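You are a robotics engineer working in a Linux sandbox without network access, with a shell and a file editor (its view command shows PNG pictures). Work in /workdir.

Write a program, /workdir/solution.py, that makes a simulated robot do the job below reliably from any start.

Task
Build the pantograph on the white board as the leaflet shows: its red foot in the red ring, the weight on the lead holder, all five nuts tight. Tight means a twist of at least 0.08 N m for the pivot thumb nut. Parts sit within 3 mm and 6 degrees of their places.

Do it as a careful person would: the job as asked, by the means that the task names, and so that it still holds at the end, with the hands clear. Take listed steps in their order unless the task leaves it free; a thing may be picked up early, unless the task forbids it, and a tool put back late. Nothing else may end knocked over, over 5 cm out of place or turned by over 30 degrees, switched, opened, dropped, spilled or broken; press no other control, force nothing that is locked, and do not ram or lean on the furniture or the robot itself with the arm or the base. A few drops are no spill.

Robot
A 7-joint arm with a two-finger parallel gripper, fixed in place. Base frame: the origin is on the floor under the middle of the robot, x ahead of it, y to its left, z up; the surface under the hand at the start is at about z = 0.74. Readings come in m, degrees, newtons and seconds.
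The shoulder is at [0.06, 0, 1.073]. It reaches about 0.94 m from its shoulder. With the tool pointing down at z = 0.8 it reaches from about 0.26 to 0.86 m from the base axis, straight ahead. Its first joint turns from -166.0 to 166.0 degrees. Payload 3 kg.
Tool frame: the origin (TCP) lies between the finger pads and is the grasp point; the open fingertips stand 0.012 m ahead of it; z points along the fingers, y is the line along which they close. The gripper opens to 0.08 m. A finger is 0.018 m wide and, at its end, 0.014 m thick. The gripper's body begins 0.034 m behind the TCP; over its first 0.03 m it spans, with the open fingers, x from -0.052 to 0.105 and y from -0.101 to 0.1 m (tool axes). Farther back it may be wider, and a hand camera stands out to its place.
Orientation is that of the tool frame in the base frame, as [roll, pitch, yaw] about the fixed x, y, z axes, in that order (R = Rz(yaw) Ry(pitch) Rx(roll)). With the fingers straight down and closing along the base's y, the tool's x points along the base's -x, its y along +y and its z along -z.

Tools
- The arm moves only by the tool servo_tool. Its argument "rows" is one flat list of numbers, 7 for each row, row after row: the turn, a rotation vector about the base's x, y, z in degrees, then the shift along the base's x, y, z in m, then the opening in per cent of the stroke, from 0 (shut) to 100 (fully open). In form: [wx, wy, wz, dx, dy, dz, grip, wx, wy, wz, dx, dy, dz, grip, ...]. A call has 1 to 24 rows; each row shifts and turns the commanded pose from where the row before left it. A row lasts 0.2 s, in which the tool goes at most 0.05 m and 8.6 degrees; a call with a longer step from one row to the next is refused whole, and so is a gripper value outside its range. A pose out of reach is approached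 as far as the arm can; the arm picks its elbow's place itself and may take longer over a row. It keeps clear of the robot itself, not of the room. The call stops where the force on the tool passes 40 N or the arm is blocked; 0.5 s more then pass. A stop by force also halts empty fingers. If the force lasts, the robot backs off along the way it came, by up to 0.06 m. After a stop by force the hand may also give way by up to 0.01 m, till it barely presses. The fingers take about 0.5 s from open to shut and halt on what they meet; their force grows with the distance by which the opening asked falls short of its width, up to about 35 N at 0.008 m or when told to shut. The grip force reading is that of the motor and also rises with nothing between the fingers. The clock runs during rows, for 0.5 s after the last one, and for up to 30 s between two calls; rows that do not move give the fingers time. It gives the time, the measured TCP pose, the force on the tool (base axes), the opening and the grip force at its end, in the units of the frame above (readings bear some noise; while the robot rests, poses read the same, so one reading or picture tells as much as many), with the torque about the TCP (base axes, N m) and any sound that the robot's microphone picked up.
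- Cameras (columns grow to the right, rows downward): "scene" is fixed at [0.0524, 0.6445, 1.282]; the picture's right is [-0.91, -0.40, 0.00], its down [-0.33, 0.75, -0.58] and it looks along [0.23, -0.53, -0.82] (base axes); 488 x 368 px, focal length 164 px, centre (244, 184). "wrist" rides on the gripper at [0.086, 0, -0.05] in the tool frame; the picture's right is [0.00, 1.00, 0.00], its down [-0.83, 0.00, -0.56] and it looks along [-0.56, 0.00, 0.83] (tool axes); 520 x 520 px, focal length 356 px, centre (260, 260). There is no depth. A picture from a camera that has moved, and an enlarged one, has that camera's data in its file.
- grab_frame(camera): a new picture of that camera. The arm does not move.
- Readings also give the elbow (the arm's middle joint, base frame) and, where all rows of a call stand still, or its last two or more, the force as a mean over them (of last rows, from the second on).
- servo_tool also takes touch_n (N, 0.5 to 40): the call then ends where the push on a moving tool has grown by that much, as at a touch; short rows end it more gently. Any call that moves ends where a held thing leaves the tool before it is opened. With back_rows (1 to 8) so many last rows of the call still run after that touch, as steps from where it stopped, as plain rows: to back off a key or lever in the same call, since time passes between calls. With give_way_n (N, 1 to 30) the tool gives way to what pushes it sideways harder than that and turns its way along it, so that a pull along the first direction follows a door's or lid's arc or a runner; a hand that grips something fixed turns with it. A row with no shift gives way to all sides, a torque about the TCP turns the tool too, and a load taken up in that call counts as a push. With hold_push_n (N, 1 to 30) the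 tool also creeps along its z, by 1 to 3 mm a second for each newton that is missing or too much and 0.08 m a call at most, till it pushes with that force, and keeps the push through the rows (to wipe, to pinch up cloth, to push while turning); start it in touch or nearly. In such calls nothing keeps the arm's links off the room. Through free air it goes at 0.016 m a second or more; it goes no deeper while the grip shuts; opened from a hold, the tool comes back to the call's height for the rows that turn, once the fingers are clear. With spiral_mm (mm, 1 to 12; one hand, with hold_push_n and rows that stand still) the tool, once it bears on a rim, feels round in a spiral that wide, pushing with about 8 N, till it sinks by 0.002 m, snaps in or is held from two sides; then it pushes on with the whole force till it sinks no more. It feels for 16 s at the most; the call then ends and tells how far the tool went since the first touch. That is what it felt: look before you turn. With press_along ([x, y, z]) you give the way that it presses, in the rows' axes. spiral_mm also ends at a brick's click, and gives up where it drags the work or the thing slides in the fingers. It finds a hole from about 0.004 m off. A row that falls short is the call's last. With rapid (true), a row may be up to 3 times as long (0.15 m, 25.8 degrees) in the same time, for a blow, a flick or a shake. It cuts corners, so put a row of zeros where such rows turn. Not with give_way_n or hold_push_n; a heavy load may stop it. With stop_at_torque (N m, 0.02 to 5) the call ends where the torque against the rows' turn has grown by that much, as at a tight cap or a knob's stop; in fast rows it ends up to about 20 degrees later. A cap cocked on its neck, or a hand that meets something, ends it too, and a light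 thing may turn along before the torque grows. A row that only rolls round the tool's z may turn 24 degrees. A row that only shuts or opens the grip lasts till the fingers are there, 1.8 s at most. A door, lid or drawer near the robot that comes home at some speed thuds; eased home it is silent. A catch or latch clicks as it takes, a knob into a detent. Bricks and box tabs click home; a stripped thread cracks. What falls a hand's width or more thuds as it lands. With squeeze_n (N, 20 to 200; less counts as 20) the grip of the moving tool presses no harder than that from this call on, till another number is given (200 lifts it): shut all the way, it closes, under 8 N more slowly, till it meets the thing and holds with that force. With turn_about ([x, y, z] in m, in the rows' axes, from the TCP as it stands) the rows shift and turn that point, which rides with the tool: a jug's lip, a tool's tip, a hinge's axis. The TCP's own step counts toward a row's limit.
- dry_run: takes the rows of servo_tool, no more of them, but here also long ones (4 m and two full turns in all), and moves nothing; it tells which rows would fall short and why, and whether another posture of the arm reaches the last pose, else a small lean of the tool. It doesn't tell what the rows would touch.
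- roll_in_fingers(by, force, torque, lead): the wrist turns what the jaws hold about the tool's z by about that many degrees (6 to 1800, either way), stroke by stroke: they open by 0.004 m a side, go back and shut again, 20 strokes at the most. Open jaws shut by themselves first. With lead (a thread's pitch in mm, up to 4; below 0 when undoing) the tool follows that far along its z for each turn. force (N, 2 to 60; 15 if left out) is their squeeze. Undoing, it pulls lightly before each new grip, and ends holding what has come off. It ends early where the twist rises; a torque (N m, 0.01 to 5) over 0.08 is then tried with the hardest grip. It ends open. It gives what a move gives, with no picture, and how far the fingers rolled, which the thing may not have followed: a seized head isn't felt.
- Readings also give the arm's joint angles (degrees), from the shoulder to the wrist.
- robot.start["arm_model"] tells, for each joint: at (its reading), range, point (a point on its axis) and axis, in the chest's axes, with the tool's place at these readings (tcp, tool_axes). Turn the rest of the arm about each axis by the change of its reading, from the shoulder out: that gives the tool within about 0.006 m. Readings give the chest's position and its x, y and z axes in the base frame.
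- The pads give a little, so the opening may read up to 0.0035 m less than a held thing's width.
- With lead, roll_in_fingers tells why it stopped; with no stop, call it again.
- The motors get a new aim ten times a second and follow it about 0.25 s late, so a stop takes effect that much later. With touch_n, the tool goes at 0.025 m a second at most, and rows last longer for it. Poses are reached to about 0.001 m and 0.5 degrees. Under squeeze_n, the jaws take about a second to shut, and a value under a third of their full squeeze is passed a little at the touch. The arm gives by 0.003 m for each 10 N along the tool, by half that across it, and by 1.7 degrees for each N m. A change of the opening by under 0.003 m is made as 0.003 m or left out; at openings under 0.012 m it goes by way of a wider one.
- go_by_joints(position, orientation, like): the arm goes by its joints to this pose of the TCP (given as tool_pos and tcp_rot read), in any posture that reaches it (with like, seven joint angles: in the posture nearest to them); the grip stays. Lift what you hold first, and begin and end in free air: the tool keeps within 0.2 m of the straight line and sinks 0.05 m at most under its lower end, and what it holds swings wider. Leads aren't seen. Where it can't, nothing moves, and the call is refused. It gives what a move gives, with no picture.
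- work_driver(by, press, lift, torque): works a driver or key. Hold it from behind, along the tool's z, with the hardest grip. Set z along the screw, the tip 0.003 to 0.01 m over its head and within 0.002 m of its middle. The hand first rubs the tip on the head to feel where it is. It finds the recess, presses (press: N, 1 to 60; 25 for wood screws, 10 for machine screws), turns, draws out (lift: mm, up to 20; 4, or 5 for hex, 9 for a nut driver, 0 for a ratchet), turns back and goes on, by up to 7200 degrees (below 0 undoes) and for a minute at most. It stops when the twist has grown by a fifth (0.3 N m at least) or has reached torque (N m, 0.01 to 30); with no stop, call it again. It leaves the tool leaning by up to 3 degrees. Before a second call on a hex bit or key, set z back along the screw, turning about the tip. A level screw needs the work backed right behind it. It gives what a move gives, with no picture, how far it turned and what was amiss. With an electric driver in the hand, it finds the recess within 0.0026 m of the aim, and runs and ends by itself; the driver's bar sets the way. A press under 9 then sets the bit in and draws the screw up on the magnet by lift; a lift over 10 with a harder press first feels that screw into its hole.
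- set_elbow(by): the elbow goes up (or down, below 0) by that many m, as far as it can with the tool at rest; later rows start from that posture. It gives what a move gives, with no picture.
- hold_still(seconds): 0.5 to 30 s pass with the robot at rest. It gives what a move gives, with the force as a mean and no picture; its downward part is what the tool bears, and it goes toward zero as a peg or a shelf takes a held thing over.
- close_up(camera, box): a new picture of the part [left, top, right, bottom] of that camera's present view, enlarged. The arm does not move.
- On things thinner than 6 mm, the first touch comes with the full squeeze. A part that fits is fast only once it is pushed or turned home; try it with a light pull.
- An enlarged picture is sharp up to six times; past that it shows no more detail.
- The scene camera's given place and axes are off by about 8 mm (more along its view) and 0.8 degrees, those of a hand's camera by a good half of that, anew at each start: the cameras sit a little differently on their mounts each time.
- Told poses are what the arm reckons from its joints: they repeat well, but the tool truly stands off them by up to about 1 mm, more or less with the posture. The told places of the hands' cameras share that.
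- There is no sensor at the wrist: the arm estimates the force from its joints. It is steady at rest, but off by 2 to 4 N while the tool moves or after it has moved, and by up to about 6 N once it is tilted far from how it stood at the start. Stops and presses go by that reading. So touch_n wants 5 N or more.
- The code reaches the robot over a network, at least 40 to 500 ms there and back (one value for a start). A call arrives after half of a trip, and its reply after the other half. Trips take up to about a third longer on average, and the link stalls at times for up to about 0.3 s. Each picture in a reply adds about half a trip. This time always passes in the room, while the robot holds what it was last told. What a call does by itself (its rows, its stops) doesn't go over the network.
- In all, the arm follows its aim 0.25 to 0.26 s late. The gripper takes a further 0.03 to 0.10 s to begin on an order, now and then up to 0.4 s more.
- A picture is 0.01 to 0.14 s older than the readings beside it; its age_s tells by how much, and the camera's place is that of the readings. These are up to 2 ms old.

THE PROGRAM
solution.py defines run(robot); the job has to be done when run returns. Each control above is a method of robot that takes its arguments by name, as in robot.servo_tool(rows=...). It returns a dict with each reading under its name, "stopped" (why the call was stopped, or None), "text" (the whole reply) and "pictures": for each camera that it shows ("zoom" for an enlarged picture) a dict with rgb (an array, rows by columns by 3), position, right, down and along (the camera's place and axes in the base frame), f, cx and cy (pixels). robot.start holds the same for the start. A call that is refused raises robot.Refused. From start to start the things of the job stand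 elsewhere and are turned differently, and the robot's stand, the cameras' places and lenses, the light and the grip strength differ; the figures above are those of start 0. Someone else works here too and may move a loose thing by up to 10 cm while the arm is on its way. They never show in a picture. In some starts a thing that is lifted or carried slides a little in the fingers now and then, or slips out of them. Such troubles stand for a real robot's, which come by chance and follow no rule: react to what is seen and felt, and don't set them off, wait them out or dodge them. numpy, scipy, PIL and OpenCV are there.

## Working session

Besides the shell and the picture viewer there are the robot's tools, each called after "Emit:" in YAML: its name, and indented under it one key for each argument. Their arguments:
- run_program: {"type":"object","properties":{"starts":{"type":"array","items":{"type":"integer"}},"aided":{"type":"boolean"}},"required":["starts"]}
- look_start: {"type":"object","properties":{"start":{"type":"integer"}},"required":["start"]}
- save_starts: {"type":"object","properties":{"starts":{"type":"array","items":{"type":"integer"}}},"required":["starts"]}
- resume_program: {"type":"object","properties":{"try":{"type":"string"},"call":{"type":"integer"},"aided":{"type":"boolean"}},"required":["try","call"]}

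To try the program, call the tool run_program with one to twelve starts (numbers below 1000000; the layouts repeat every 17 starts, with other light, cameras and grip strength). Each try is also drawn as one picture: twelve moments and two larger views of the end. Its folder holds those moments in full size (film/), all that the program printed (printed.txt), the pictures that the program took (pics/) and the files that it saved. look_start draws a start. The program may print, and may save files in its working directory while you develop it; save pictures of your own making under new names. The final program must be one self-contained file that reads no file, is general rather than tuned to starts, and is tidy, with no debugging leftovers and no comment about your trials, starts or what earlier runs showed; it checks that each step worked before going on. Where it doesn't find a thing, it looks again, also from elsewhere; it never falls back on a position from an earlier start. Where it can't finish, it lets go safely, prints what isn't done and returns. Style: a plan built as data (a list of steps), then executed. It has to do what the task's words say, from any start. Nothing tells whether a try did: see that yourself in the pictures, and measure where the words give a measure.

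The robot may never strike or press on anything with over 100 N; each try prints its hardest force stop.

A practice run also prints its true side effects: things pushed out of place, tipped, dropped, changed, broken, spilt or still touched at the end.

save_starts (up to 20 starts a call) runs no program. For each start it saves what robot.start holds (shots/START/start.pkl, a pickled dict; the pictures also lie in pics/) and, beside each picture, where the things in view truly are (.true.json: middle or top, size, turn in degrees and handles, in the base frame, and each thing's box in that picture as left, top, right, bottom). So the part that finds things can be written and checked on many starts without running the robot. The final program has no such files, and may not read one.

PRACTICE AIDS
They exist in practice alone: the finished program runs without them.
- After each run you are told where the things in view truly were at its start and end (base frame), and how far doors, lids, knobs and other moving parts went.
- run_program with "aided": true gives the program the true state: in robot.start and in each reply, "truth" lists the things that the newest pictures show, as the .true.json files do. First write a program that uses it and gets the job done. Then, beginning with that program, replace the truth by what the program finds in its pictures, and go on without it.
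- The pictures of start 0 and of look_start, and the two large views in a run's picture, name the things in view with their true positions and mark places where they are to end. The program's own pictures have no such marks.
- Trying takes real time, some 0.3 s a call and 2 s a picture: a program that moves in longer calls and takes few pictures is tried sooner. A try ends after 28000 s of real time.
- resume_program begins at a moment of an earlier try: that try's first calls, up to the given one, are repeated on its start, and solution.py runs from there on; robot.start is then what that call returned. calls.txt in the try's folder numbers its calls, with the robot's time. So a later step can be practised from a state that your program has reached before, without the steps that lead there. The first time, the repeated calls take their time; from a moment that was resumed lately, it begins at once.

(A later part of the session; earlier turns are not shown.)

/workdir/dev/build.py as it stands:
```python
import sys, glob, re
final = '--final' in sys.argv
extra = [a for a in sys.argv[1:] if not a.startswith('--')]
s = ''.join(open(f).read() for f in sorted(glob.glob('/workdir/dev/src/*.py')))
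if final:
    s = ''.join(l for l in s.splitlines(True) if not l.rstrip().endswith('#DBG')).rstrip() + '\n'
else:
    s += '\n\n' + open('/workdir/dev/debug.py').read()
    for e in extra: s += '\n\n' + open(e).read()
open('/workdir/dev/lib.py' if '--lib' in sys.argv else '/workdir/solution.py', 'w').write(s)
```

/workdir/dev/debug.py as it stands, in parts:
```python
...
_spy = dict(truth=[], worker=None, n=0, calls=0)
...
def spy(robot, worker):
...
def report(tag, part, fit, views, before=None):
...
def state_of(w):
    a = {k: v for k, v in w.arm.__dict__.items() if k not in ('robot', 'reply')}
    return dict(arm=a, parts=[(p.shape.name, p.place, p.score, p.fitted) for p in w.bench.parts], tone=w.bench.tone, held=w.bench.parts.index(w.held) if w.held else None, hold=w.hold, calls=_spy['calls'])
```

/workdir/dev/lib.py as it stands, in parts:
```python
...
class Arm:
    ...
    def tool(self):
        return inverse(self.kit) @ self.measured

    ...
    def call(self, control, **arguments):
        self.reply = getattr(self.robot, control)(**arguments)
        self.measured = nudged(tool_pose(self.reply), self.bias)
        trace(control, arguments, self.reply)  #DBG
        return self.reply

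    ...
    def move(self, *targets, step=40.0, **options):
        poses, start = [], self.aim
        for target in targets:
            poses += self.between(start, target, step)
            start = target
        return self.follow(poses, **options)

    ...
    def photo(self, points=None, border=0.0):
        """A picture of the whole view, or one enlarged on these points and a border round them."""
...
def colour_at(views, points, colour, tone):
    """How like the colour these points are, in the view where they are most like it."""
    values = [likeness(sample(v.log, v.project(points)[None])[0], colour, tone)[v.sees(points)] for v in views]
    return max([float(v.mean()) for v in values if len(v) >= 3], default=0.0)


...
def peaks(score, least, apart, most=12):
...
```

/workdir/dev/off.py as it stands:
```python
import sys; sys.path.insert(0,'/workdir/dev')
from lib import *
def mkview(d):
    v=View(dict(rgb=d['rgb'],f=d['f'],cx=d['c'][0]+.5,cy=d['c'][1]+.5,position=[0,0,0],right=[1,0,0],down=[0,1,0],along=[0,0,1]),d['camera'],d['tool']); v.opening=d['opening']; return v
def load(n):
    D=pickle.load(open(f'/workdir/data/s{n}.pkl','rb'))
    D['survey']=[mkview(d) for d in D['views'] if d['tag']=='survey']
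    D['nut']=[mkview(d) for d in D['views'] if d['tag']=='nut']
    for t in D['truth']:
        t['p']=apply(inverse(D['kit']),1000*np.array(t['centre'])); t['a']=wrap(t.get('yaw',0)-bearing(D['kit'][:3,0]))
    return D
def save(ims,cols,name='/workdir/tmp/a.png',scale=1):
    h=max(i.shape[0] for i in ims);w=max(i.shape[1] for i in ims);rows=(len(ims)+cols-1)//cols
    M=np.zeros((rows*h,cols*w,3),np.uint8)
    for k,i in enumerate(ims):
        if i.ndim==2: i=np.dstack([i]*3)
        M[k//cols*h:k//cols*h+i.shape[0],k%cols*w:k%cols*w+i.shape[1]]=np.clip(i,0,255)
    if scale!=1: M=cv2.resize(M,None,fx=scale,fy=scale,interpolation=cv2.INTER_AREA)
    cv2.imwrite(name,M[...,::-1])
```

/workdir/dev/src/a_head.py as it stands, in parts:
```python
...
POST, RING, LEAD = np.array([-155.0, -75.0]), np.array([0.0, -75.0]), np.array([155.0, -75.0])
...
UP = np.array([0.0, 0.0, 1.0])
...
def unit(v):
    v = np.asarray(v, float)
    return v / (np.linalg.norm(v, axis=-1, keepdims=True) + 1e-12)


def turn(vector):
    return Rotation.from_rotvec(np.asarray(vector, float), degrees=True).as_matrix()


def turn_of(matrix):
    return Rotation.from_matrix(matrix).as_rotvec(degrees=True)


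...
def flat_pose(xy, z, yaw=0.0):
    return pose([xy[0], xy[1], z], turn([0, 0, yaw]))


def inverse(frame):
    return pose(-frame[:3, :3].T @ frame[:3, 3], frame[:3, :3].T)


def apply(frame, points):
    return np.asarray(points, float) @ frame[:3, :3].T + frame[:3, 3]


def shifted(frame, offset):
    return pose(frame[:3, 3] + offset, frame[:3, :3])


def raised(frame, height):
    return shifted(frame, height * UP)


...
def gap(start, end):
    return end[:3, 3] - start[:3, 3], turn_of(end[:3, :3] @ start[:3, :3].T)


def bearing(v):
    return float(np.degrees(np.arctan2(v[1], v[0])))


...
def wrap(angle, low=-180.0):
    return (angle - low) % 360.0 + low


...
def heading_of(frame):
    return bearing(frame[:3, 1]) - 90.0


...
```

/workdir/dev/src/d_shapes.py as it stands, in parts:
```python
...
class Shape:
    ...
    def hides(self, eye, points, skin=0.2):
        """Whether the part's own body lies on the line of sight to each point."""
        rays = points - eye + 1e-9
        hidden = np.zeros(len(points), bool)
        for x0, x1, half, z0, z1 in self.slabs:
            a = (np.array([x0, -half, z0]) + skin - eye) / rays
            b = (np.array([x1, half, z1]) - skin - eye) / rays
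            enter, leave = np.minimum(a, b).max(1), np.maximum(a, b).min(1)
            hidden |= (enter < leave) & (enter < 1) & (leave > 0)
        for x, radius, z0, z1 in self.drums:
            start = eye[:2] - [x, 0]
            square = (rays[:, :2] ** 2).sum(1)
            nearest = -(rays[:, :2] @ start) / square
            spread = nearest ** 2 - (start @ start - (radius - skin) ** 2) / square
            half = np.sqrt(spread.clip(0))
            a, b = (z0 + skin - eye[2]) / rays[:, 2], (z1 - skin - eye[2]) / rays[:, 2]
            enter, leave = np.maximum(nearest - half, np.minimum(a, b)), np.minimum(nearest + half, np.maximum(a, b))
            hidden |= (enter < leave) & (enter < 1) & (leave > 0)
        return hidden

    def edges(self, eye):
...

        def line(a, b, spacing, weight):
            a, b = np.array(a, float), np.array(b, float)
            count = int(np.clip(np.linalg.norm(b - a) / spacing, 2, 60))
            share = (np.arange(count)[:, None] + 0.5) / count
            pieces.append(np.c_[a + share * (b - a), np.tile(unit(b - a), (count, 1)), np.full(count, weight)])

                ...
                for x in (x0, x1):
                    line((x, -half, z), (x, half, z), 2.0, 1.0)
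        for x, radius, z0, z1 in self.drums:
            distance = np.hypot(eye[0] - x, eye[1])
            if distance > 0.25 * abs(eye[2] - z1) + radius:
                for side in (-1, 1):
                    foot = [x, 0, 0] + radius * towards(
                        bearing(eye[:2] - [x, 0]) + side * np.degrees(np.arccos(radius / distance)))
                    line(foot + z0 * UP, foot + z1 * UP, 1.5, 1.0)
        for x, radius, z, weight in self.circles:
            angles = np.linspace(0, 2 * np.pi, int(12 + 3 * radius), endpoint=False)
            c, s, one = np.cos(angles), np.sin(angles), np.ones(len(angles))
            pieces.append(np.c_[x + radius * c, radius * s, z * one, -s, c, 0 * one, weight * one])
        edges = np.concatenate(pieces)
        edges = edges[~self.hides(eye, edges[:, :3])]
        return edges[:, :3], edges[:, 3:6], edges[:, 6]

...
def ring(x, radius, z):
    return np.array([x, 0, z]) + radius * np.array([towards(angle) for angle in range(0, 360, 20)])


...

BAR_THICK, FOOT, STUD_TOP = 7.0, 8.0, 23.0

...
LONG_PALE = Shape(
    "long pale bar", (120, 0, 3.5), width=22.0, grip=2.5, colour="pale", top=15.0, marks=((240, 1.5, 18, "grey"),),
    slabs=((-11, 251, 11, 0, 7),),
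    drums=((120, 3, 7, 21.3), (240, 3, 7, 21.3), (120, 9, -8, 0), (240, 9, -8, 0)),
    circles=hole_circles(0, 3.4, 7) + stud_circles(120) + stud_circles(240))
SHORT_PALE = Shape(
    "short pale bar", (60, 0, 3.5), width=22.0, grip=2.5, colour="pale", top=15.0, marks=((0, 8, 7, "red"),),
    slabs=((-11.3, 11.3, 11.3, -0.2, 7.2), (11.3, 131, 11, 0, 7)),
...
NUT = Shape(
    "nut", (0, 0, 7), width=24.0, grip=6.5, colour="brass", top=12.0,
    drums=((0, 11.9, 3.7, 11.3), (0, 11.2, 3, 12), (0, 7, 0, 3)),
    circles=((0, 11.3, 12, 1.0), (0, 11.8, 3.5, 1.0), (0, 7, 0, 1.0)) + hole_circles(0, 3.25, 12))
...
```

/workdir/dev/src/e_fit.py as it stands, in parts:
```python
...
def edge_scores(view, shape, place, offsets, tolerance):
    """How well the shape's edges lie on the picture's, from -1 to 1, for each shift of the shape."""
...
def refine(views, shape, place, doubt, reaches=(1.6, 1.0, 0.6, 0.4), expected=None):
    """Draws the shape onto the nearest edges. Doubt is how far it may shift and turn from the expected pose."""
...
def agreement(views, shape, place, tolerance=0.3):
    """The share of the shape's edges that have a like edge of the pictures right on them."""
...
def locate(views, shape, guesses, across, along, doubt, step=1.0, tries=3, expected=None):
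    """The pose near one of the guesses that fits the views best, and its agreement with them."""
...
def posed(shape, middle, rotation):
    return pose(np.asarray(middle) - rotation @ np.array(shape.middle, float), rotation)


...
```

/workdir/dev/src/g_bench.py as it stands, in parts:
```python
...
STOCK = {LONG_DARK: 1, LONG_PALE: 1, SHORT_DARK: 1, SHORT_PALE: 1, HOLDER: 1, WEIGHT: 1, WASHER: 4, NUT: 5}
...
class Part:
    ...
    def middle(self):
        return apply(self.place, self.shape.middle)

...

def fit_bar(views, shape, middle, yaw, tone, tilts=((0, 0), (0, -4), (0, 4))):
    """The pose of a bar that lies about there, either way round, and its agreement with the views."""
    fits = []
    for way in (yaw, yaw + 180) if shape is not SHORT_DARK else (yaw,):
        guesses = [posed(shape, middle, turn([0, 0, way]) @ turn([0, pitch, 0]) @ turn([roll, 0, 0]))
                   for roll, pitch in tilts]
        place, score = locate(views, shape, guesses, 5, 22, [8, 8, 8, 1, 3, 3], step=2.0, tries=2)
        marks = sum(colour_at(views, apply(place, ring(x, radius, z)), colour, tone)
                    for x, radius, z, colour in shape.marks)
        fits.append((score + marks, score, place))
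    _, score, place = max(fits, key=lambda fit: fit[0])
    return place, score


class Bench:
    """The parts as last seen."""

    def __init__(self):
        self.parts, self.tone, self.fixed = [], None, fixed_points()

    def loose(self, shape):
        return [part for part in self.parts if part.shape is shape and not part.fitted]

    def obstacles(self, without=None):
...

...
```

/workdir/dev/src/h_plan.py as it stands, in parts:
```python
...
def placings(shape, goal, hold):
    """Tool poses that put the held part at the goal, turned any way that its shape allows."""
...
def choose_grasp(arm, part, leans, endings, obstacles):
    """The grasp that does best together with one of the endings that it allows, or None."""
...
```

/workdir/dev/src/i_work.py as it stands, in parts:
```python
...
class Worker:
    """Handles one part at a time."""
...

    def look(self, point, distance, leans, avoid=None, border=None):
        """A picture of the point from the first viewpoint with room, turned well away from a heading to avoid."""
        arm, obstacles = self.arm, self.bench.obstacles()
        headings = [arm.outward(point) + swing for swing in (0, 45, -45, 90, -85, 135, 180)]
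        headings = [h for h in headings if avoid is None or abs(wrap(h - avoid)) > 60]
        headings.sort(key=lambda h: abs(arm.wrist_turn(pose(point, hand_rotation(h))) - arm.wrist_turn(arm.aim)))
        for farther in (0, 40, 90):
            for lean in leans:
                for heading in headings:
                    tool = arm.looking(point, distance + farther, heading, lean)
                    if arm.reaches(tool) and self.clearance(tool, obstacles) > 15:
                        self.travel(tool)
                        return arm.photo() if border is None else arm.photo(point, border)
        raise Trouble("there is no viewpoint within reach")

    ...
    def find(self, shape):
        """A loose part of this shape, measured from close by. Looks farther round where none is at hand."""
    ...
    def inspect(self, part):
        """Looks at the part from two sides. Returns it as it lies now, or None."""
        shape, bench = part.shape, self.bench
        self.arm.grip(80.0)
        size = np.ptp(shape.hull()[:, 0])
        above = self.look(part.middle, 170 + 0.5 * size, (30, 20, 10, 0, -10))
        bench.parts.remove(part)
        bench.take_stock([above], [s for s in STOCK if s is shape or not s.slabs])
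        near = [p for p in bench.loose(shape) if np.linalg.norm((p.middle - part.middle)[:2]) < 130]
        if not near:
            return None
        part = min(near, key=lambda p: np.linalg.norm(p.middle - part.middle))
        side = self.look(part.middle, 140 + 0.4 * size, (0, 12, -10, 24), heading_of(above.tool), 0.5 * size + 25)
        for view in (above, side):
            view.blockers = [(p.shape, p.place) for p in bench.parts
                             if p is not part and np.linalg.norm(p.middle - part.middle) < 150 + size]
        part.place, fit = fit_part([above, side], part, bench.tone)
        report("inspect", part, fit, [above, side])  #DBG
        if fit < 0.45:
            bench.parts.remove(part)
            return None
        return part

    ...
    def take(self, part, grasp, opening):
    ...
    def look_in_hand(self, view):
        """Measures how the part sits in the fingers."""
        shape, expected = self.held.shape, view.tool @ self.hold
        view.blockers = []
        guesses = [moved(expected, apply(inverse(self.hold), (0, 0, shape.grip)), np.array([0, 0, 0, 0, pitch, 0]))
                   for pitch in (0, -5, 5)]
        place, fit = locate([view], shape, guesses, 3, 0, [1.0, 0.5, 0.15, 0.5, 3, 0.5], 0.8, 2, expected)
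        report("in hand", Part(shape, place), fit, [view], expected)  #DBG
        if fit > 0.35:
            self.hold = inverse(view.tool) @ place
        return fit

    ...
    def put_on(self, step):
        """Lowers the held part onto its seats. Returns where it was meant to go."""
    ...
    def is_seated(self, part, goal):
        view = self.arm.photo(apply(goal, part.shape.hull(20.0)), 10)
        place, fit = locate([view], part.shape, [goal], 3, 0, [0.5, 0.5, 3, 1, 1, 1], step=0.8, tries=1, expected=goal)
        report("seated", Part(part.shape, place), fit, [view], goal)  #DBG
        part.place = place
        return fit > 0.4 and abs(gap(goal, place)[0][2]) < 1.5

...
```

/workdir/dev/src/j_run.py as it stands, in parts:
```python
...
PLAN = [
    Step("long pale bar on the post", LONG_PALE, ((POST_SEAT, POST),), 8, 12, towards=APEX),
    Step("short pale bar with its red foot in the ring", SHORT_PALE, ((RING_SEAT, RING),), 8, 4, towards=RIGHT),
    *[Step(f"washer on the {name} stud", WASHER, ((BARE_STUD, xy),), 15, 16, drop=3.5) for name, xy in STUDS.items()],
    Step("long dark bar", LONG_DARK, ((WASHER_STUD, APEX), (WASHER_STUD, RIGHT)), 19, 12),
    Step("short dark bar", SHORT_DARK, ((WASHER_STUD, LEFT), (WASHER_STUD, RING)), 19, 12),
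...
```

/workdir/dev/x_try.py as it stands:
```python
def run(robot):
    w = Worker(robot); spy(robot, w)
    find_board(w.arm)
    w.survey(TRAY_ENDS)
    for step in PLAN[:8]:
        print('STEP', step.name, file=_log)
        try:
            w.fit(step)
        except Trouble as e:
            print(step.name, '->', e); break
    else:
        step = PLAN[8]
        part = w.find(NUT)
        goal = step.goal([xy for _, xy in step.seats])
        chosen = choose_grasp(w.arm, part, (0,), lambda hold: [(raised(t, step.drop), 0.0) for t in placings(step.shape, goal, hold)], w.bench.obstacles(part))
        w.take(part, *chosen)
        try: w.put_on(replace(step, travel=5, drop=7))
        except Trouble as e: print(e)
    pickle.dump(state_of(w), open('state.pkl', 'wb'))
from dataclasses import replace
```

View /workdir/runs/013_start34/o001.jpg

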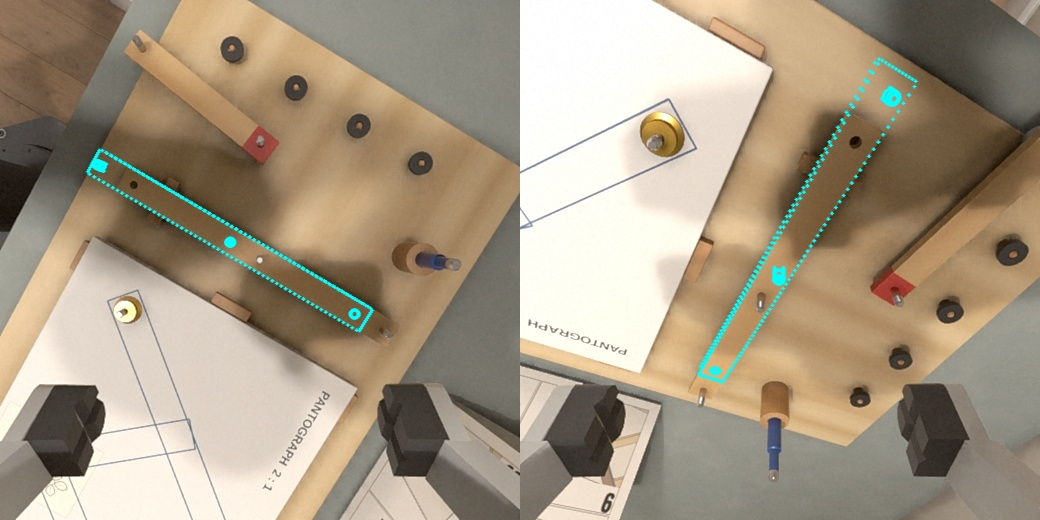

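```bash
cd /workdir && python3 - <<'E'
p='/workdir/dev/src/d_shapes.py'; s=open(p).read()
a=s.index('        def line(a, b'); b=s.index('        for x, radius, z0, z1 in self.drums:\n            distance')
s=s[:a]+'''        def line(a, b, spacing, outward=None):
            a, b = np.array(a, float), np.array(b, float)
            count = int(np.clip(np.linalg.norm(b - a) / spacing, 2, 60))
            points = a + (np.arange(count)[:, None] + 0.5) / count * (b - a)
            points, weight = points[~self.hides(eye, points)], 1.0
            if outward is not None:
                normal = unit(np.cross(b - a, a - eye))
                normal *= np.sign(normal @ outward)
                if (normal * outward).min() < -1e-9:
                    normal, weight = unit(outward), 0.5
                points = points + ROUNDING * (normal - outward)
            pieces.append(np.c_[points, np.tile([*unit(b - a), weight], (len(points), 1))])

        for x0, x1, half, z0, z1 in self.slabs:
            for z, up in ((z0, -1), (z1, 1)):
                for x, side in ((x0, -1), (x1, 1)):
                    line((x0, side * half, z), (x1, side * half, z), 4.0, np.array([0, side, up]))
                    line((x, 1 - half, z), (x, half - 1, z), 2.0, np.array([side, 0, up]))
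'''+s[b:]
s=s.replace("line(foot + z0 * UP, foot + z1 * UP, 1.5, 1.0)","line(foot + z0 * UP, foot + z1 * UP, 1.5)")
s=s.replace('''            pieces.append(np.c_[x + radius * c, radius * s, z * one, -s, c, 0 * one, weight * one])
        edges = np.concatenate(pieces)
        edges = edges[~self.hides(eye, edges[:, :3])]
''','''            circle = np.c_[x + radius * c, radius * s, z * one, -s, c, 0 * one, weight * one]
            pieces.append(circle[~self.hides(eye, circle[:, :3])])
        edges = np.concatenate(pieces)
''')
s=s.replace("BAR_THICK, FOOT, STUD_TOP = 7.0, 8.0, 23.0","BAR_THICK, ROUNDING, STUD_TOP = 7.0, 1.2, 23.0")
s=s.replace('marks=((240, 1.5, 18, "grey"),)','marks=((120, 1.5, 19, "grey"), (240, 1.5, 19, "grey"))')
s=s.replace('marks=((0, 8, 7, "red"),)','marks=((0, 8, 7, "red"), (120, 1.5, 19, "grey"))')
open(p,'w').write(s)
p='/workdir/dev/src/g_bench.py'; s=open(p).read()
a=s.index('def fit_bar'); b=s.index('class Bench')
s=s[:a]+'''def marks_seen(views, shape, place, tone):
    return sum(colour_at(views, apply(place, ring(x, radius, z)), colour, tone)
               for x, radius, z, colour in shape.marks) / max(len(shape.marks), 1)


def fit_bar(views, shape, middle, yaw, tone, tilts=((0, 0), (0, -4), (0, 4))):
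    """The pose of a bar that lies about there, either way round, and its agreement with the views."""
    doubt, fits = [8, 8, 8, 1, 3, 3], []
    guesses = [posed(shape, middle, turn([0, 0, yaw]) @ turn([0, pitch, 0]) @ turn([roll, 0, 0])) for roll, pitch in tilts]
    first = locate(views, shape, guesses, 5, 22, doubt, step=2.0, tries=2)[0]
    for place in (first, first @ flat_pose((2 * shape.middle[0], 0), 0, 180)):
        offsets = np.outer(np.arange(-60.0, 60.1), place[:3, 0])
        scores = sum(edge_scores(view, shape, place, offsets, 1.0) for view in views)
        for _, _, index in peaks(scores[None] + 1.0, 0.0, 4, 2):
            there = refine(views, shape, shifted(place, offsets[index]), doubt, (2.5, 1.6, 1.0, 0.6, 0.4))
            score = agreement(views, shape, there)
            fits.append((score + 0.5 * marks_seen(views, shape, there, tone), score, there))
    _, score, place = max(fits, key=lambda fit: fit[0])
    return place, score


'''+s[b:]
open(p,'w').write(s)
p='/workdir/dev/src/i_work.py'; s=open(p).read()
s=s.replace("def look(self, point, distance, leans, avoid=None, border=None):","def look(self, point, distance, leans, avoid=(), border=None):")
s=s.replace("turned well away from a heading to avoid","turned well away from the headings to avoid")
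s=s.replace("if avoid is None or abs(wrap(h - avoid)) > 60]","if all(abs(wrap(h - other)) > 50 for other in avoid)]")
s=s.replace('''        side = self.look(part.middle, 140 + 0.4 * size, (0, 12, -10, 24), heading_of(above.tool), 0.5 * size + 25)''','''        avoid = bearing(part.place[:3, 0]) + np.array([0, 180]) if shape.slabs else [heading_of(above.tool)]
        side = self.look(part.middle, 140 + 0.4 * size, (0, 12, -10, 24), avoid, 0.5 * size + 25)''')
open(p,'w').write(s)
E
cat >> dev/off.py <<'E'
SH={s.name:s for s in list(globals().values()) if isinstance(s,Shape)}
def rec(path):
    R=pickle.load(open(path,'rb')); V=[]
    for d in R['views']:
        d=dict(d); d['rgb']=cv2.imdecode(d['rgb'],1); v=mkview(d); v.blockers=[(SH[a],b) for a,b in d['blockers']]; V.append(v)
    R['V']=V; R['S']=SH[R['shape']]
    return R
E
python3 dev/build.py --lib; cat > tmp/t7.py <<'E'
import sys,time; sys.path.insert(0,'/workdir/dev')
from off import *
for f in ('013_start34/r001','012_start34/r001','012_start34/r007'):
    R=rec(f'/workdir/runs/{f}.pkl'); S=R['S']; t0=time.time()
    P,fit=fit_bar(R['V'],S,apply(R['place'],S.middle),bearing(R['place'][:3,0]),R['tone'])
    print(P[:3,3].round(1),round(bearing(P[:3,0]),2),round(fit,2),marks_seen(R['V'],S,P,R['tone']),time.time()-t0)
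for f in (3,5,9,11,15,17):
    R=rec(f'/workdir/runs/012_start34/r{f:03d}.pkl'); S=R['S']
    P=refine(R['V'],S,R['place'],[5,5,5,3,5,3],expected=R['before']); H=inverse(R['V'][0].tool)
    pt=apply(inverse(R['before']),R['V'][0].tool[:3,3])*[1,0,0]+[0,0,S.middle[2]]
    print(f,S.name,apply(H@R['before'],pt).round(2),apply(H@P,pt).round(2),turn_of((inverse(R['before'])@P)[:3,:3]).round(2),round(agreement(R['V'],S,P),2))
E
python3 tmp/t7.py
```

```text
[-249.7 -119.8   -1.3] 90.11 0.78 0.8059309422969818 0.8222663402557373
[-249.8 -119.8   -1.5] 90.16 0.73 0.797653317451477 0.7892491817474365
[-330.6  -46.8   -2.5] -97.66 0.69 0.7234637141227722 0.9077889919281006
3 long pale bar [ 0.   -0.    4.51] [1.88 0.58 3.62] [-0.35 -0.13  0.13] 0.86
5 long pale bar [0.06 0.33 5.23] [0.09 0.4  4.27] [-0.19 -0.37  0.11] 0.91
9 short pale bar [0.   0.   3.46] [1.14 0.67 1.97] [-0.25  0.83 -0.04] 0.84
11 short pale bar [-0.    0.4   4.18] [-0.05  0.67  1.9 ] [0.15 0.83 0.22] 0.86
15 washer [-0.04  0.    7.36] [0.29 0.5  7.01] [ 0.71  0.2  -0.  ] 0.97
17 washer [0.15 0.87 5.56] [-2.08  0.54  6.92] [ 0.68 -1.45  0.01] 0.92
```

```bash
cd /workdir && sed -i 's/\[1.0, 0.5, 0.15, 0.5, 3, 0.5\]/[1.5, 0.5, 0.5, 0.5, 2, 0.5]/' dev/src/i_work.py && python3 dev/build.py dev/x_try.py
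```

```text
(no output)
```

Emit:
run_program:
  starts: [34]
  aided: true

```text
start 34: the program ran to its end; ended at 87 s after 54 calls; force stops 0; side effects: none; picture: runs/014_start34/film.png
truly, at the start (base frame, m): long pale bar middle [0.262, 0.573, 0.765], turned 45.0 degrees; short pale bar middle [0.124, 0.561, 0.765], turned -143.0 degrees; long dark bar middle [0.616, 0.22, 0.769], turned 45.0 degrees; short dark bar middle [0.619, 0.131, 0.764], turned 45.0 degrees; ring weight middle [0.729, 0.211, 0.755], turned 82.0 degrees; pivot thumb nut middle [0.655, 0.107, 0.755], turned 155.0 degrees; pivot thumb nut middle [0.705, 0.153, 0.755], turned 151.0 degrees; pivot thumb nut middle [0.772, 0.187, 0.755], turned -150.0 degrees; pivot thumb nut middle [0.722, 0.269, 0.755], turned 49.0 degrees; white drawing board middle [0.438, 0.396, 0.764], turned -45.0 degrees; pantograph kit board middle [0.438, 0.396, 0.76], turned -45.0 degrees; pantograph leaflet middle [0.628, 0.609, 0.873], turned -45.0 degrees
truly, at the end (base frame, m): long pale bar middle [0.395, 0.462, 0.775], turned 4.0 degrees; short pale bar middle [0.124, 0.561, 0.765], turned -143.0 degrees; long dark bar middle [0.616, 0.22, 0.769], turned 45.0 degrees; short dark bar middle [0.619, 0.131, 0.764], turned 45.0 degrees; white drawing board middle [0.438, 0.396, 0.764], turned -45.0 degrees; pantograph kit board middle [0.438, 0.396, 0.76], turned -45.0 degrees; pantograph leaflet middle [0.628, 0.609, 0.873], turned -45.0 degrees
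outline None 0.92
calibrated [437.57 395.24 758.96] -45.06 [ 90.03   6.7  -51.32] [ 0.18 -0.38  0.15]
touched 0.23 [437.58 395.25 758.56] -45.07 [ 90.22   6.7  -50.76] [ 0.12 -0.38  0.16]
long pale bar on the post -> the long pale bar is not seated
```

```bash
cd /workdir; d=$(ls -d runs/* | tail -1); grep -v '^   #' $d/trace.txt | cut -c1-170; tail -3 $d/trace.txt
```

```text
stock [('long dark bar', 250, 1), ('long pale bar', -250, 0), ('short dark bar', 315, -59), ('short pale bar', -339, -106), ('lead holder', -315, 110), ('weight', 336, 76
STEP long pale bar on the post
001 inspect long pale bar fit 0.81 at [-250.1 -120.6   -0.9] yaw 90.07 tilt 0.6 ERR [-0.5 -1.8  0.1] yaw 0.01 tilt 0
002 before grasp long pale bar fit 0.75 at [-249.9 -120.6   -0.8] yaw 89.86 tilt 0.5 d [-0.01 -0.71 -0.03] [ 0.08  0.09 -0.22] ERR [ 0.2 -1.8  0.1] yaw -0.21 tilt 0
003 in hand long pale bar fit 0.82 at [-250.9 -120.6   16.9] yaw 89.68 tilt 0.4 d [0.24 0.48 0.04] [-0.04 -0.18 -0.02] ERR [ 0.2 -1.2 -0. ] yaw -0.38 tilt 0
004 seat post fit 0.93 at [-155.1  -75.     0.3] yaw -0.00 tilt 0.1 d [-0.15 -0.01  0.29] [ 0.05 -0.09  0.  ]
005 in hand long pale bar fit 0.88 at [-154.6  -75.7   31.3] yaw 50.05 tilt 0.2 d [-0.02  0.04 -0.06] [-0.03 -0.03  0.07] ERR [-0.2 -0.8  0.7] yaw -0.02 tilt 1
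hover miss [-0.15  0.23 13.65] [ 0.03 -0.2  -0.3 ]
lowered stopped in row 10: the force on the tool changed by as much as was asked; the commanded pose now lies on the row's line, as far along as the tool got 0.83
006 seated long pale bar fit 0.76 at [-155.6  -75.3   10.4] yaw 49.45 tilt 0.9 d [-0.46 -0.47  0.58] [ 0.2   0.88 -0.3 ] ERR [-0.2 -1.  -0.4] yaw 0.38 tilt 0
   # 52 85.1 servo_tool {'rows': 1} [-104.6  -15.7   15.4] h49.5 l0.7 F [-0.4, -1.6, -0.4] T [0.12, -0.19, 0.13] w 0.0302 0.1 q7 40.0 
   # 53 86.7 servo_tool {'rows': 5} [-103.9  -16.1   59.8] h49.5 l0.7 F [1.0, -1.9, -0.1] T [0.16, -0.06, 0.05] w 0.0302 0.0 q7 42.3 
006 seated long pale bar fit 0.76 at [-155.6  -75.3   10.4] yaw 49.45 tilt 0.9 d [-0.46 -0.47  0.58] [ 0.2   0.88 -0.3 ] ERR [-0.2 -1.  -0.4] yaw 0.38 tilt 0
```

```bash
cd /workdir && python3 - <<'E'
p='/workdir/dev/src/i_work.py'; s=open(p).read()
s=s.replace("[0.5, 0.5, 3, 1, 1, 1], step=0.8, tries=1, expected=goal)","[0.5, 0.5, 3, 0.5, 0.3, 1], 0.8, 1, goal)")
s=s.replace("abs(gap(goal, place)[0][2]) < 1.5","abs(part.middle[2] - apply(goal, part.shape.middle)[2]) < 1.8")
open(p,'w').write(s)
E
cat >> dev/debug.py <<'E'
def restore(robot, state):
    shapes = {s.name: s for s in STOCK}
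    if 'wrist' not in robot.start.get('pictures', {}):
        robot.start['pictures'] = robot.grab_frame(camera='wrist')['pictures']
    w = Worker(robot); spy(robot, w)
    w.arm.__dict__.update(state['arm']); _spy['calls'] = state['calls']
    w.bench.parts = [Part(shapes[n], p, s, f) for n, p, s, f in state['parts']]; w.bench.tone = state['tone']
    if state['held'] is not None: w.held, w.hold = w.bench.parts[state['held']], state['hold']
    return w
E
cat > dev/embed.py <<'E'
import sys,base64,pickle
S=pickle.load(open(sys.argv[1],'rb')); S['arm']['lens']={k:(v if k!='rgb' else v*0) for k,v in S['arm']['lens'].items()}
import zlib
open('/workdir/tmp/state.py','w').write("import base64,zlib\nSTATE=pickle.loads(zlib.decompress(base64.b64decode(%r)))\n"%base64.b64encode(zlib.compress(pickle.dumps(S))))
print('calls',S['calls'])
E
python3 dev/embed.py runs/014_start34/state.pkl; tail -3 runs/014_start34/calls.txt
cat > dev/x_nut.py <<'E'
def run(robot):
    w = restore(robot, STATE)
    [p for p in w.bench.parts if p.shape is LONG_PALE][0].fitted = True
    step = PLAN[8]
    part = w.find(NUT)
    goal = step.goal([xy for _, xy in step.seats])
    chosen = choose_grasp(w.arm, part, (0,), lambda hold: [(raised(t, step.drop), 0.0) for t in placings(step.shape, goal, hold)], w.bench.obstacles(part))
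    w.take(part, *chosen)
    try: w.put_on(step)
    except Trouble as e: print(e)
    pickle.dump(state_of(w), open('state.pkl', 'wb'))
E
python3 dev/build.py tmp/state.py dev/x_nut.py
```

```text
calls 54
52 85.1 s servo_tool
53 86.7 s servo_tool
54 86.8 s grab_frame
```

Emit:
resume_program:
  try: "014_start34"
  call: 54
  aided: true

```text
start 34: the program ran to its end; ended at 119 s after 24 calls; force stops 0; side effects: pivot nut is still touched; picture: runs/015_start34/film.png
truly, at the start (base frame, m): long pale bar middle [0.262, 0.573, 0.765], turned 45.0 degrees; short pale bar middle [0.124, 0.561, 0.765], turned -143.0 degrees; long dark bar middle [0.616, 0.22, 0.769], turned 45.0 degrees; short dark bar middle [0.619, 0.131, 0.764], turned 45.0 degrees; ring weight middle [0.729, 0.211, 0.755], turned 82.0 degrees; pivot thumb nut middle [0.655, 0.107, 0.755], turned 155.0 degrees; pivot thumb nut middle [0.705, 0.153, 0.755], turned 151.0 degrees; pivot thumb nut middle [0.772, 0.187, 0.755], turned -150.0 degrees; pivot thumb nut middle [0.722, 0.269, 0.755], turned 49.0 degrees; white drawing board middle [0.438, 0.396, 0.764], turned -45.0 degrees; pantograph kit board middle [0.438, 0.396, 0.76], turned -45.0 degrees; pantograph leaflet middle [0.628, 0.609, 0.873], turned -45.0 degrees
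truly, at the end (base frame, m): long pale bar middle [0.395, 0.462, 0.775], turned 4.0 degrees; short pale bar middle [0.124, 0.561, 0.765], turned -143.0 degrees; long dark bar middle [0.616, 0.22, 0.769], turned 45.0 degrees; short dark bar middle [0.619, 0.131, 0.764], turned 45.0 degrees; pivot thumb nut middle [0.276, 0.452, 0.795], turned 1.0 degrees; white drawing board middle [0.439, 0.396, 0.764], turned -45.0 degrees; pantograph kit board middle [0.438, 0.396, 0.76], turned -45.0 degrees; pantograph leaflet middle [0.628, 0.609, 0.873], turned -45.0 degrees
the nut did not go onto its seat
```

```bash
cd /workdir; d=$(ls -d runs/* | tail -1); echo $d; grep -v '^   #' $d/trace.txt | cut -c1-170; tail -4 $d/trace.txt; tail -1 $d/calls.txt
```

```text
runs/015_start34
001 inspect nut fit 0.87 at [383.4  88.6 -10. ] yaw 0.00 tilt 0.0 ERR [-0.2 -1.  -0.5] tilt 0
002 before grasp nut fit 0.95 at [383.4  88.8 -10.6] yaw 0.00 tilt 0.4 d [-0.02  0.17 -0.57] [-0.36 -0.02  0.  ] ERR [-0.2 -0.9 -1. ] tilt 0
003 in hand nut fit 0.95 at [383.8  89.    8.3] yaw 75.05 tilt 0.2 d [ 0.57  0.32 -0.21] [ 0.1  -0.09  0.  ] ERR [ 0.2 -0.6 -0.1] tilt 0
004 seat post in its hole fit 0.72 at [-153.6  -74.4    0.4] yaw 0.00 tilt 0.0 d [1.44 0.61 0.4 ] [-0. -0.  0.]
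005 in hand nut fit 0.90 at [-153.9  -74.1   31.8] yaw -135.12 tilt 0.3 d [-0.21  0.06  0.09] [0.05 0.03 0.  ] ERR [ 0.4 -1.2 -0.6] tilt 0
hover miss [-0.42 -0.52  7.43] [-0.21  0.02 -0.12]
lowered stopped in row 4: the force on the tool changed by as much as was asked; the commanded pose now lies on the row's line, as far along as the tool got 4.42
hover miss [-0.42 -0.52  7.43] [-0.21  0.02 -0.12]
   # 77 117.5 servo_tool {'rows': 5, 'touch_n': 6} [-153.4  -73.4   32.8] h-135.1 l0.3 F [-0.3, -0.6, 0.8] T [0.0, -0.13, 0.07] w 0.0233 23.0 q7 -106.3 stopped in row 4: the force on the tool changed by as much as was asked; the commanded pose now lies on the row's line, as far along as the tool got
lowered stopped in row 4: the force on the tool changed by as much as was asked; the commanded pose now lies on the row's line, as far along as the tool got 4.42
   # 78 118.6 servo_tool {'rows': 3} [-153.7  -73.7   42.8] h-134.6 l0.2 F [0.6, -0.7, -0.9] T [0.03, 0.0, 0.03] w 0.0233 22.5 q7 -106.9 
78 118.6 s servo_tool
```

```bash
cd /workdir/runs/015_start34 && python3 -c "
import cv2,numpy as np
r=[np.hstack([cv2.imread('o%03d.jpg'%i) for i in row]) for row in ((1,2),(4,5))]
cv2.imwrite('/workdir/tmp/a.png',np.vstack(r))"; grep '^   #' trace.txt | cut -c1-150 | tail -12
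```

```text
   # 63 102.5 servo_tool {'rows': 1} [384.1  88.7  16.9] h75.0 l0.4 F [0.6, 0.0, 0.4] T [0.02, -0.17, 0.09] w 0.0373 0.0 q7 -25.3 
   # 64 103.3 servo_tool {'rows': 1} [383.8  88.7  17.1] h75.0 l0.6 F [0.8, 0.1, 0.2] T [0.01, -0.21, 0.04] w 0.0373 0.1 q7 -24.9 
   # 65 104.7 servo_tool {'rows': 4, 'touch_n': 8} [383.6  88.7   2.9] h75.0 l0.5 F [0.5, 0.0, 0.3] T [-0.06, -0.1, 0.05] w 0.0373 0.2 q7 -25.0 
   # 66 105.6 servo_tool {'rows': 1} [383.6  88.7   2.7] h75.0 l0.6 F [0.4, 0.1, 0.1] T [-0.06, -0.12, 0.05] w 0.0233 23.7 q7 -25.0 
   # 67 106.8 servo_tool {'rows': 3} [383.6  88.6  21.4] h75.0 l0.6 F [1.1, -1.1, -0.7] T [0.1, -0.08, -0.01] w 0.0233 22.8 q7 -24.8 
   # 69 107.8 servo_tool {'rows': 1} [384.1  87.9  31.2] h75.0 l0.5 F [1.2, -1.1, -1.0] T [0.03, -0.03, 0.18] w 0.0233 23.0 q7 -24.8 
   # 70 112.8 servo_tool {'rows': 21} [-190.5 -109.7   89.2] h-135.1 l0.2 F [0.4, -0.4, -1.2] T [0.08, -0.18, 0.16] w 0.0233 23.0 q7 -103.2 
   # 72 114.0 servo_tool {'rows': 3} [-154.6  -74.    56. ] h-135.1 l0.2 F [-0.2, 0.2, -0.3] T [-0.09, -0.2, 0.08] w 0.0233 23.1 q7 -107.6 
   # 74 115.1 servo_tool {'rows': 1} [-153.2  -73.7   45.2] h-135.1 l0.1 F [0.6, -0.4, -0.5] T [0.06, -0.03, 0.21] w 0.0233 23.3 q7 -107.1 
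   # 76 116.1 servo_tool {'rows': 1} [-153.5  -73.1   35.8] h-135.1 l0.3 F [0.3, -0.5, -0.2] T [-0.08, -0.07, 0.1] w 0.0233 23.4 q7 -106.5 
   # 77 117.5 servo_tool {'rows': 5, 'touch_n': 6} [-153.4  -73.4   32.8] h-135.1 l0.3 F [-0.3, -0.6, 0.8] T [0.0, -0.13, 0.07] w 0.0233 23.0 q7 -106.
   # 78 118.6 servo_tool {'rows': 3} [-153.7  -73.7   42.8] h-134.6 l0.2 F [0.6, -0.7, -0.9] T [0.03, 0.0, 0.03] w 0.0233 22.5 q7 -106.9 
```

View /workdir/tmp/a.png

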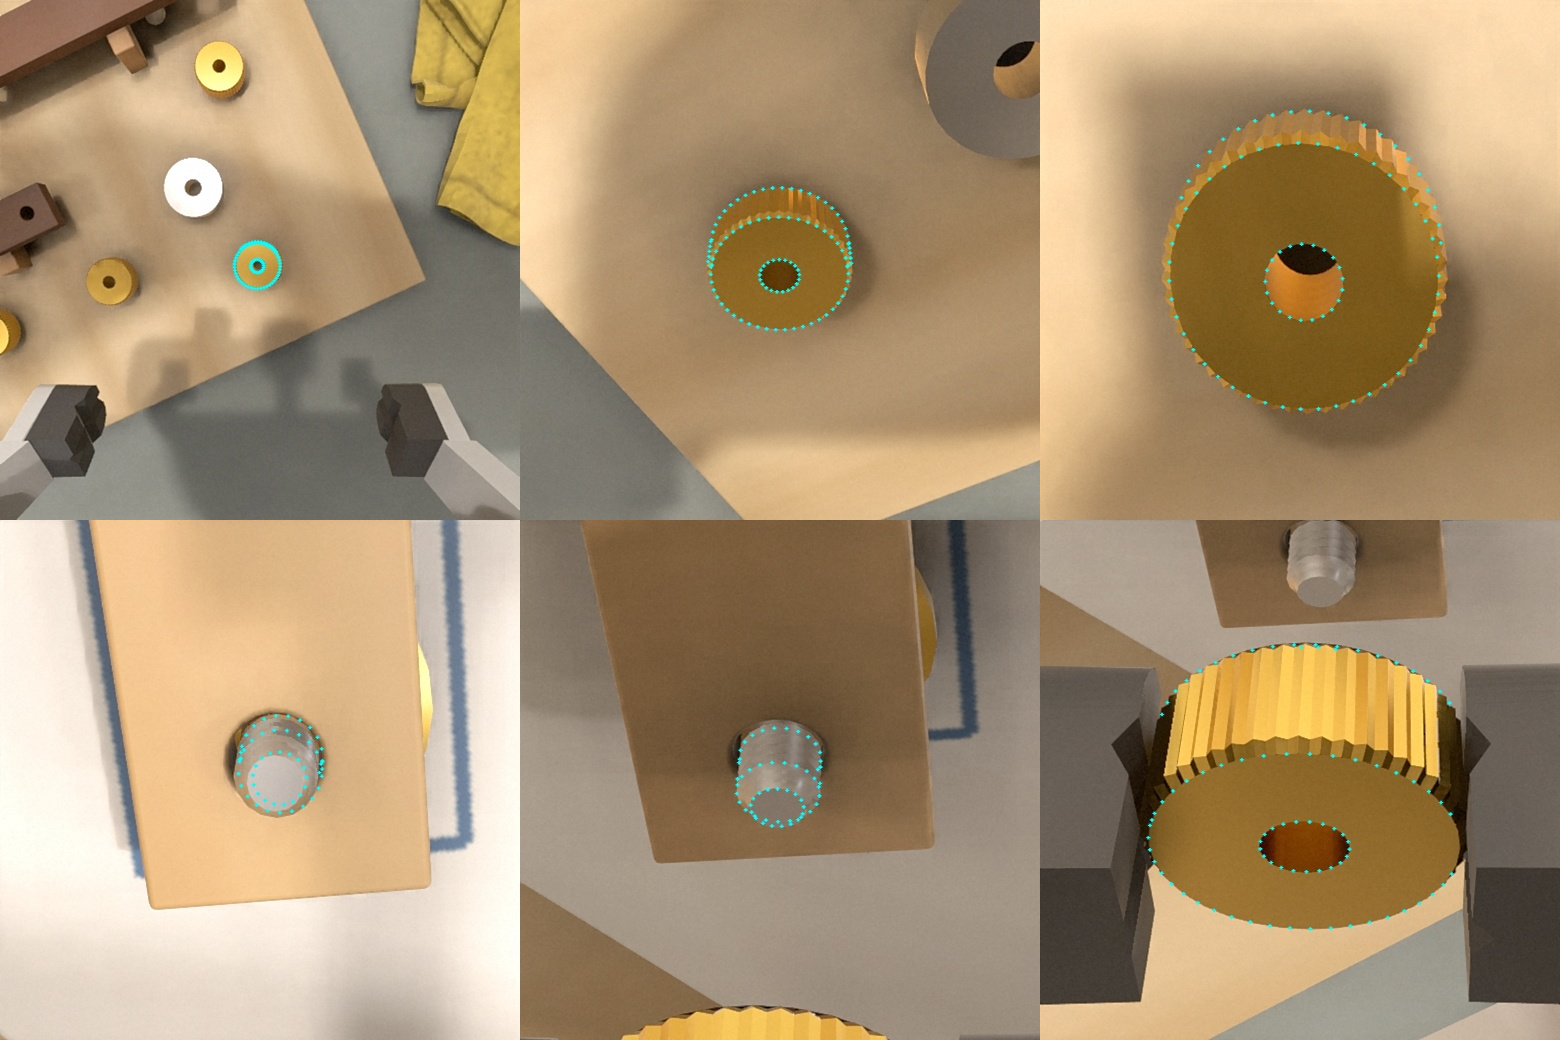

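```bash
cd /workdir && python3 dev/embed.py runs/015_start34/state.pkl
cat > dev/x_nut.py <<'E'
def run(robot):
    w = restore(robot, STATE); arm = w.arm
    arm.call('hold_still', seconds=0.5); arm.commanded = arm.measured.copy()
    for k in range(3):
        r = arm.call('roll_in_fingers', by=720, force=15, torque=0.12, lead=1.0)
        print(arm.tool[:3, 3].round(1), r['stopped'], '|', r['text'][-420:] if k == 0 else '')
        arm.commanded = arm.measured.copy()
        v = arm.photo(np.array([*POST, 22.]), 25)
        pl, fit = locate([v], NUT, [flat_pose(arm.tool[:2, 3], z) for z in (15, 17, 19)], 3, 0, [0.3, 0.3, 3, 2, 2, 1], 0.8, 2)
        report('rolled', Part(NUT, pl), fit, [v])
        if r['stopped']: break
    arm.opening = 34; arm.move(raised(arm.aim, 40))
E
python3 dev/build.py tmp/state.py dev/x_nut.py
```

```text
calls 78
```

Emit:
resume_program:
  try: "015_start34"
  call: 77
  aided: true

```text
start 34: the program ran to its end; ended at 233 s after 9 calls; force stops 0; side effects: none; picture: runs/016_start34/film.png
truly, at the start (base frame, m): long pale bar middle [0.262, 0.573, 0.765], turned 45.0 degrees; short pale bar middle [0.124, 0.561, 0.765], turned -143.0 degrees; long dark bar middle [0.616, 0.22, 0.769], turned 45.0 degrees; short dark bar middle [0.619, 0.131, 0.764], turned 45.0 degrees; ring weight middle [0.729, 0.211, 0.755], turned 82.0 degrees; pivot thumb nut middle [0.655, 0.107, 0.755], turned 155.0 degrees; pivot thumb nut middle [0.705, 0.153, 0.755], turned 151.0 degrees; pivot thumb nut middle [0.772, 0.187, 0.755], turned -150.0 degrees; pivot thumb nut middle [0.722, 0.269, 0.755], turned 49.0 degrees; white drawing board middle [0.438, 0.396, 0.764], turned -45.0 degrees; pantograph kit board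 middle [0.438, 0.396, 0.76], turned -45.0 degrees; pantograph leaflet middle [0.628, 0.609, 0.873], turned -45.0 degrees
truly, at the end (base frame, m): long pale bar middle [0.395, 0.462, 0.775], turned 5.0 degrees; short pale bar middle [0.124, 0.561, 0.765], turned -143.0 degrees; long dark bar middle [0.616, 0.22, 0.769], turned 45.0 degrees; short dark bar middle [0.619, 0.131, 0.764], turned 45.0 degrees; pivot thumb nut middle [0.276, 0.452, 0.78], turned 148.0 degrees; white drawing board middle [0.439, 0.396, 0.764], turned -45.0 degrees; pantograph kit board middle [0.439, 0.396, 0.76], turned -45.0 degrees; pantograph leaflet middle [0.628, 0.609, 0.873], turned -45.0 degrees
[-153.8  -74.1   30.3] None | ool_pos: [0.2766, 0.4518, 0.7892]
tcp_rot: [-179.6, -0.3, 179.7]
wrist_force: [1.2, 0.0, -0.5]
mean force: [0.98, 0.05, -0.52]
ft_torque: [-0.06, -0.08, 0.1]
gripper_width: 0.0363
grasp_force: 0.0
joint angles: [74.7, 24.3, -8.8, 135.5, 10.4, 21.3, 57.1]
elbow: [0.1259, 0.194, 1.3269]
chest position: [0.0001, -0.0, 1.073]
chest axes: [[1.0, 0.0, 0.0], [0.0, 1.0, 0.0], [0.0, 0.0, 1.0]]
fingers rolled: 720.0
strokes: 5
[-154.4  -74.2   29.7] None | 
[-153.4  -74.9   28.2] the twist at the wrist rose to the torque asked for |
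```

```bash
cd /workdir; d=$(ls -d runs/* | tail -1); echo $d; cat $d/trace.txt | cut -c1-500
```

```text
runs/016_start34
   # 79 118.7 hold_still {'seconds': 0.5} [-153.4  -73.1   32.8] h-135.1 l0.2 F [-0.3, -0.5, 0.5] T [0.0, -0.14, 0.08] w 0.0233 23.0 q7 -106.3 
   # 80 158.4 roll_in_fingers {'by': 720, 'force': 15, 'torque': 0.12, 'lead': 1.0} [-153.8  -74.1   30.3] h44.8 l0.5 F [1.2, 0.0, -0.5] T [-0.06, -0.08, 0.1] w 0.0363 0.0 q7 57.1 fingers rolled: 720.0 | strokes: 5
001 rolled nut fit 0.94 at [-154.6  -74.1   18. ] yaw -0.00 tilt 0.5 ERR [-0.3  0.3 -0.4] tilt 0
   # 82 206.7 roll_in_fingers {'by': 720, 'force': 15, 'torque': 0.12, 'lead': 1.0} [-154.4  -74.2   29.7] h44.5 l1.0 F [0.4, 0.0, -0.6] T [0.03, -0.04, 0.21] w 0.0372 0.1 q7 57.2 fingers rolled: 720.0 | strokes: 5
002 rolled nut fit 0.90 at [-154.   -74.4   15.5] yaw -0.00 tilt 0.1 ERR [ 0.3 -0.1 -1. ] tilt 0
   # 84 231.7 roll_in_fingers {'by': 720, 'force': 15, 'torque': 0.12, 'lead': 1.0} [-153.4  -74.9   28.2] h35.3 l1.5 F [0.9, 0.4, 0.6] T [0.07, -0.08, 0.07] w 0.0369 0.1 q7 67.8 fingers rolled: 228.0 | strokes: 3 | stopped: the twist at the wrist rose to the torque asked for
003 rolled nut fit 0.89 at [-154.5  -75.5   15.5] yaw -0.00 tilt 0.6 ERR [-0.1 -1.1  0.1] tilt 0
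   # 86 232.7 servo_tool {'rows': 1} [-153.2  -75.2   68.1] h35.3 l1.3 F [0.5, 0.2, -0.6] T [0.0, -0.12, 0.06] w 0.0339 0.1 q7 69.2 
```

```bash
cd /workdir
cat > dev/x_nut.py <<'E'
def run(robot):
    w = restore(robot, STATE); arm = w.arm
    arm.call('hold_still', seconds=0.5); arm.commanded = arm.measured.copy()
    for tq in (0.12, 0.2, 0.3, 0.5, 1.0):
        r = arm.call('roll_in_fingers', by=180, force=15, torque=tq, lead=1.0)
        print(tq, arm.tool[:3, 3].round(1), r['stopped'], r['text'].split('chest axes')[1][50:].replace('\n', ' '))
E
python3 dev/build.py tmp/state.py dev/x_nut.py
```

```text
(no output)
```

Emit:
resume_program:
  try: "016_start34"
  call: 84

```text
start 34: the program ran to its end; ended at 305 s after 7 calls; force stops 0; side effects: none; picture: runs/017_start34/film.png
truly, at the start (base frame, m): long pale bar middle [0.262, 0.573, 0.765], turned 45.0 degrees; short pale bar middle [0.124, 0.561, 0.765], turned -143.0 degrees; long dark bar middle [0.616, 0.22, 0.769], turned 45.0 degrees; short dark bar middle [0.619, 0.131, 0.764], turned 45.0 degrees; ring weight middle [0.729, 0.211, 0.755], turned 82.0 degrees; pivot thumb nut middle [0.655, 0.107, 0.755], turned 155.0 degrees; pivot thumb nut middle [0.705, 0.153, 0.755], turned 151.0 degrees; pivot thumb nut middle [0.772, 0.187, 0.755], turned -150.0 degrees; pivot thumb nut middle [0.722, 0.269, 0.755], turned 49.0 degrees; white drawing board middle [0.438, 0.396, 0.764], turned -45.0 degrees; pantograph kit board middle [0.438, 0.396, 0.76], turned -45.0 degrees; pantograph leaflet middle [0.628, 0.609, 0.873], turned -45.0 degrees
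truly, at the end (base frame, m): long pale bar middle [0.395, 0.467, 0.775], turned 7.0 degrees; short pale bar middle [0.124, 0.561, 0.765], turned -143.0 degrees; long dark bar middle [0.616, 0.22, 0.769], turned 45.0 degrees; short dark bar middle [0.619, 0.131, 0.764], turned 45.0 degrees; pivot thumb nut middle [0.276, 0.452, 0.78], turned 144.0 degrees; white drawing board middle [0.439, 0.396, 0.764], turned -45.0 degrees; pantograph kit board middle [0.439, 0.396, 0.76], turned -45.0 degrees; pantograph leaflet middle [0.628, 0.609, 0.873], turned -45.0 degrees
0.12 [-153.9  -74.5   28.2] the twist at the wrist rose to the torque asked for 0]] fingers rolled: 2.0 strokes: 2 stopped: the twist at the wrist rose to the torque asked for
0.2 [-153.9  -74.5   28.3] the twist at the wrist rose to the torque asked for 0]] fingers rolled: 2.0 strokes: 2 stopped: the twist at the wrist rose to the torque asked for
0.3 [-153.1  -74.1   28.1] None 0]] fingers rolled: 180.0 strokes: 2
0.5 [-154.4  -74.4   28.3] None 0]] fingers rolled: 180.0 strokes: 2
1.0 [-154.   -74.7   28.7] None 0]] fingers rolled: 180.0 strokes: 2
```

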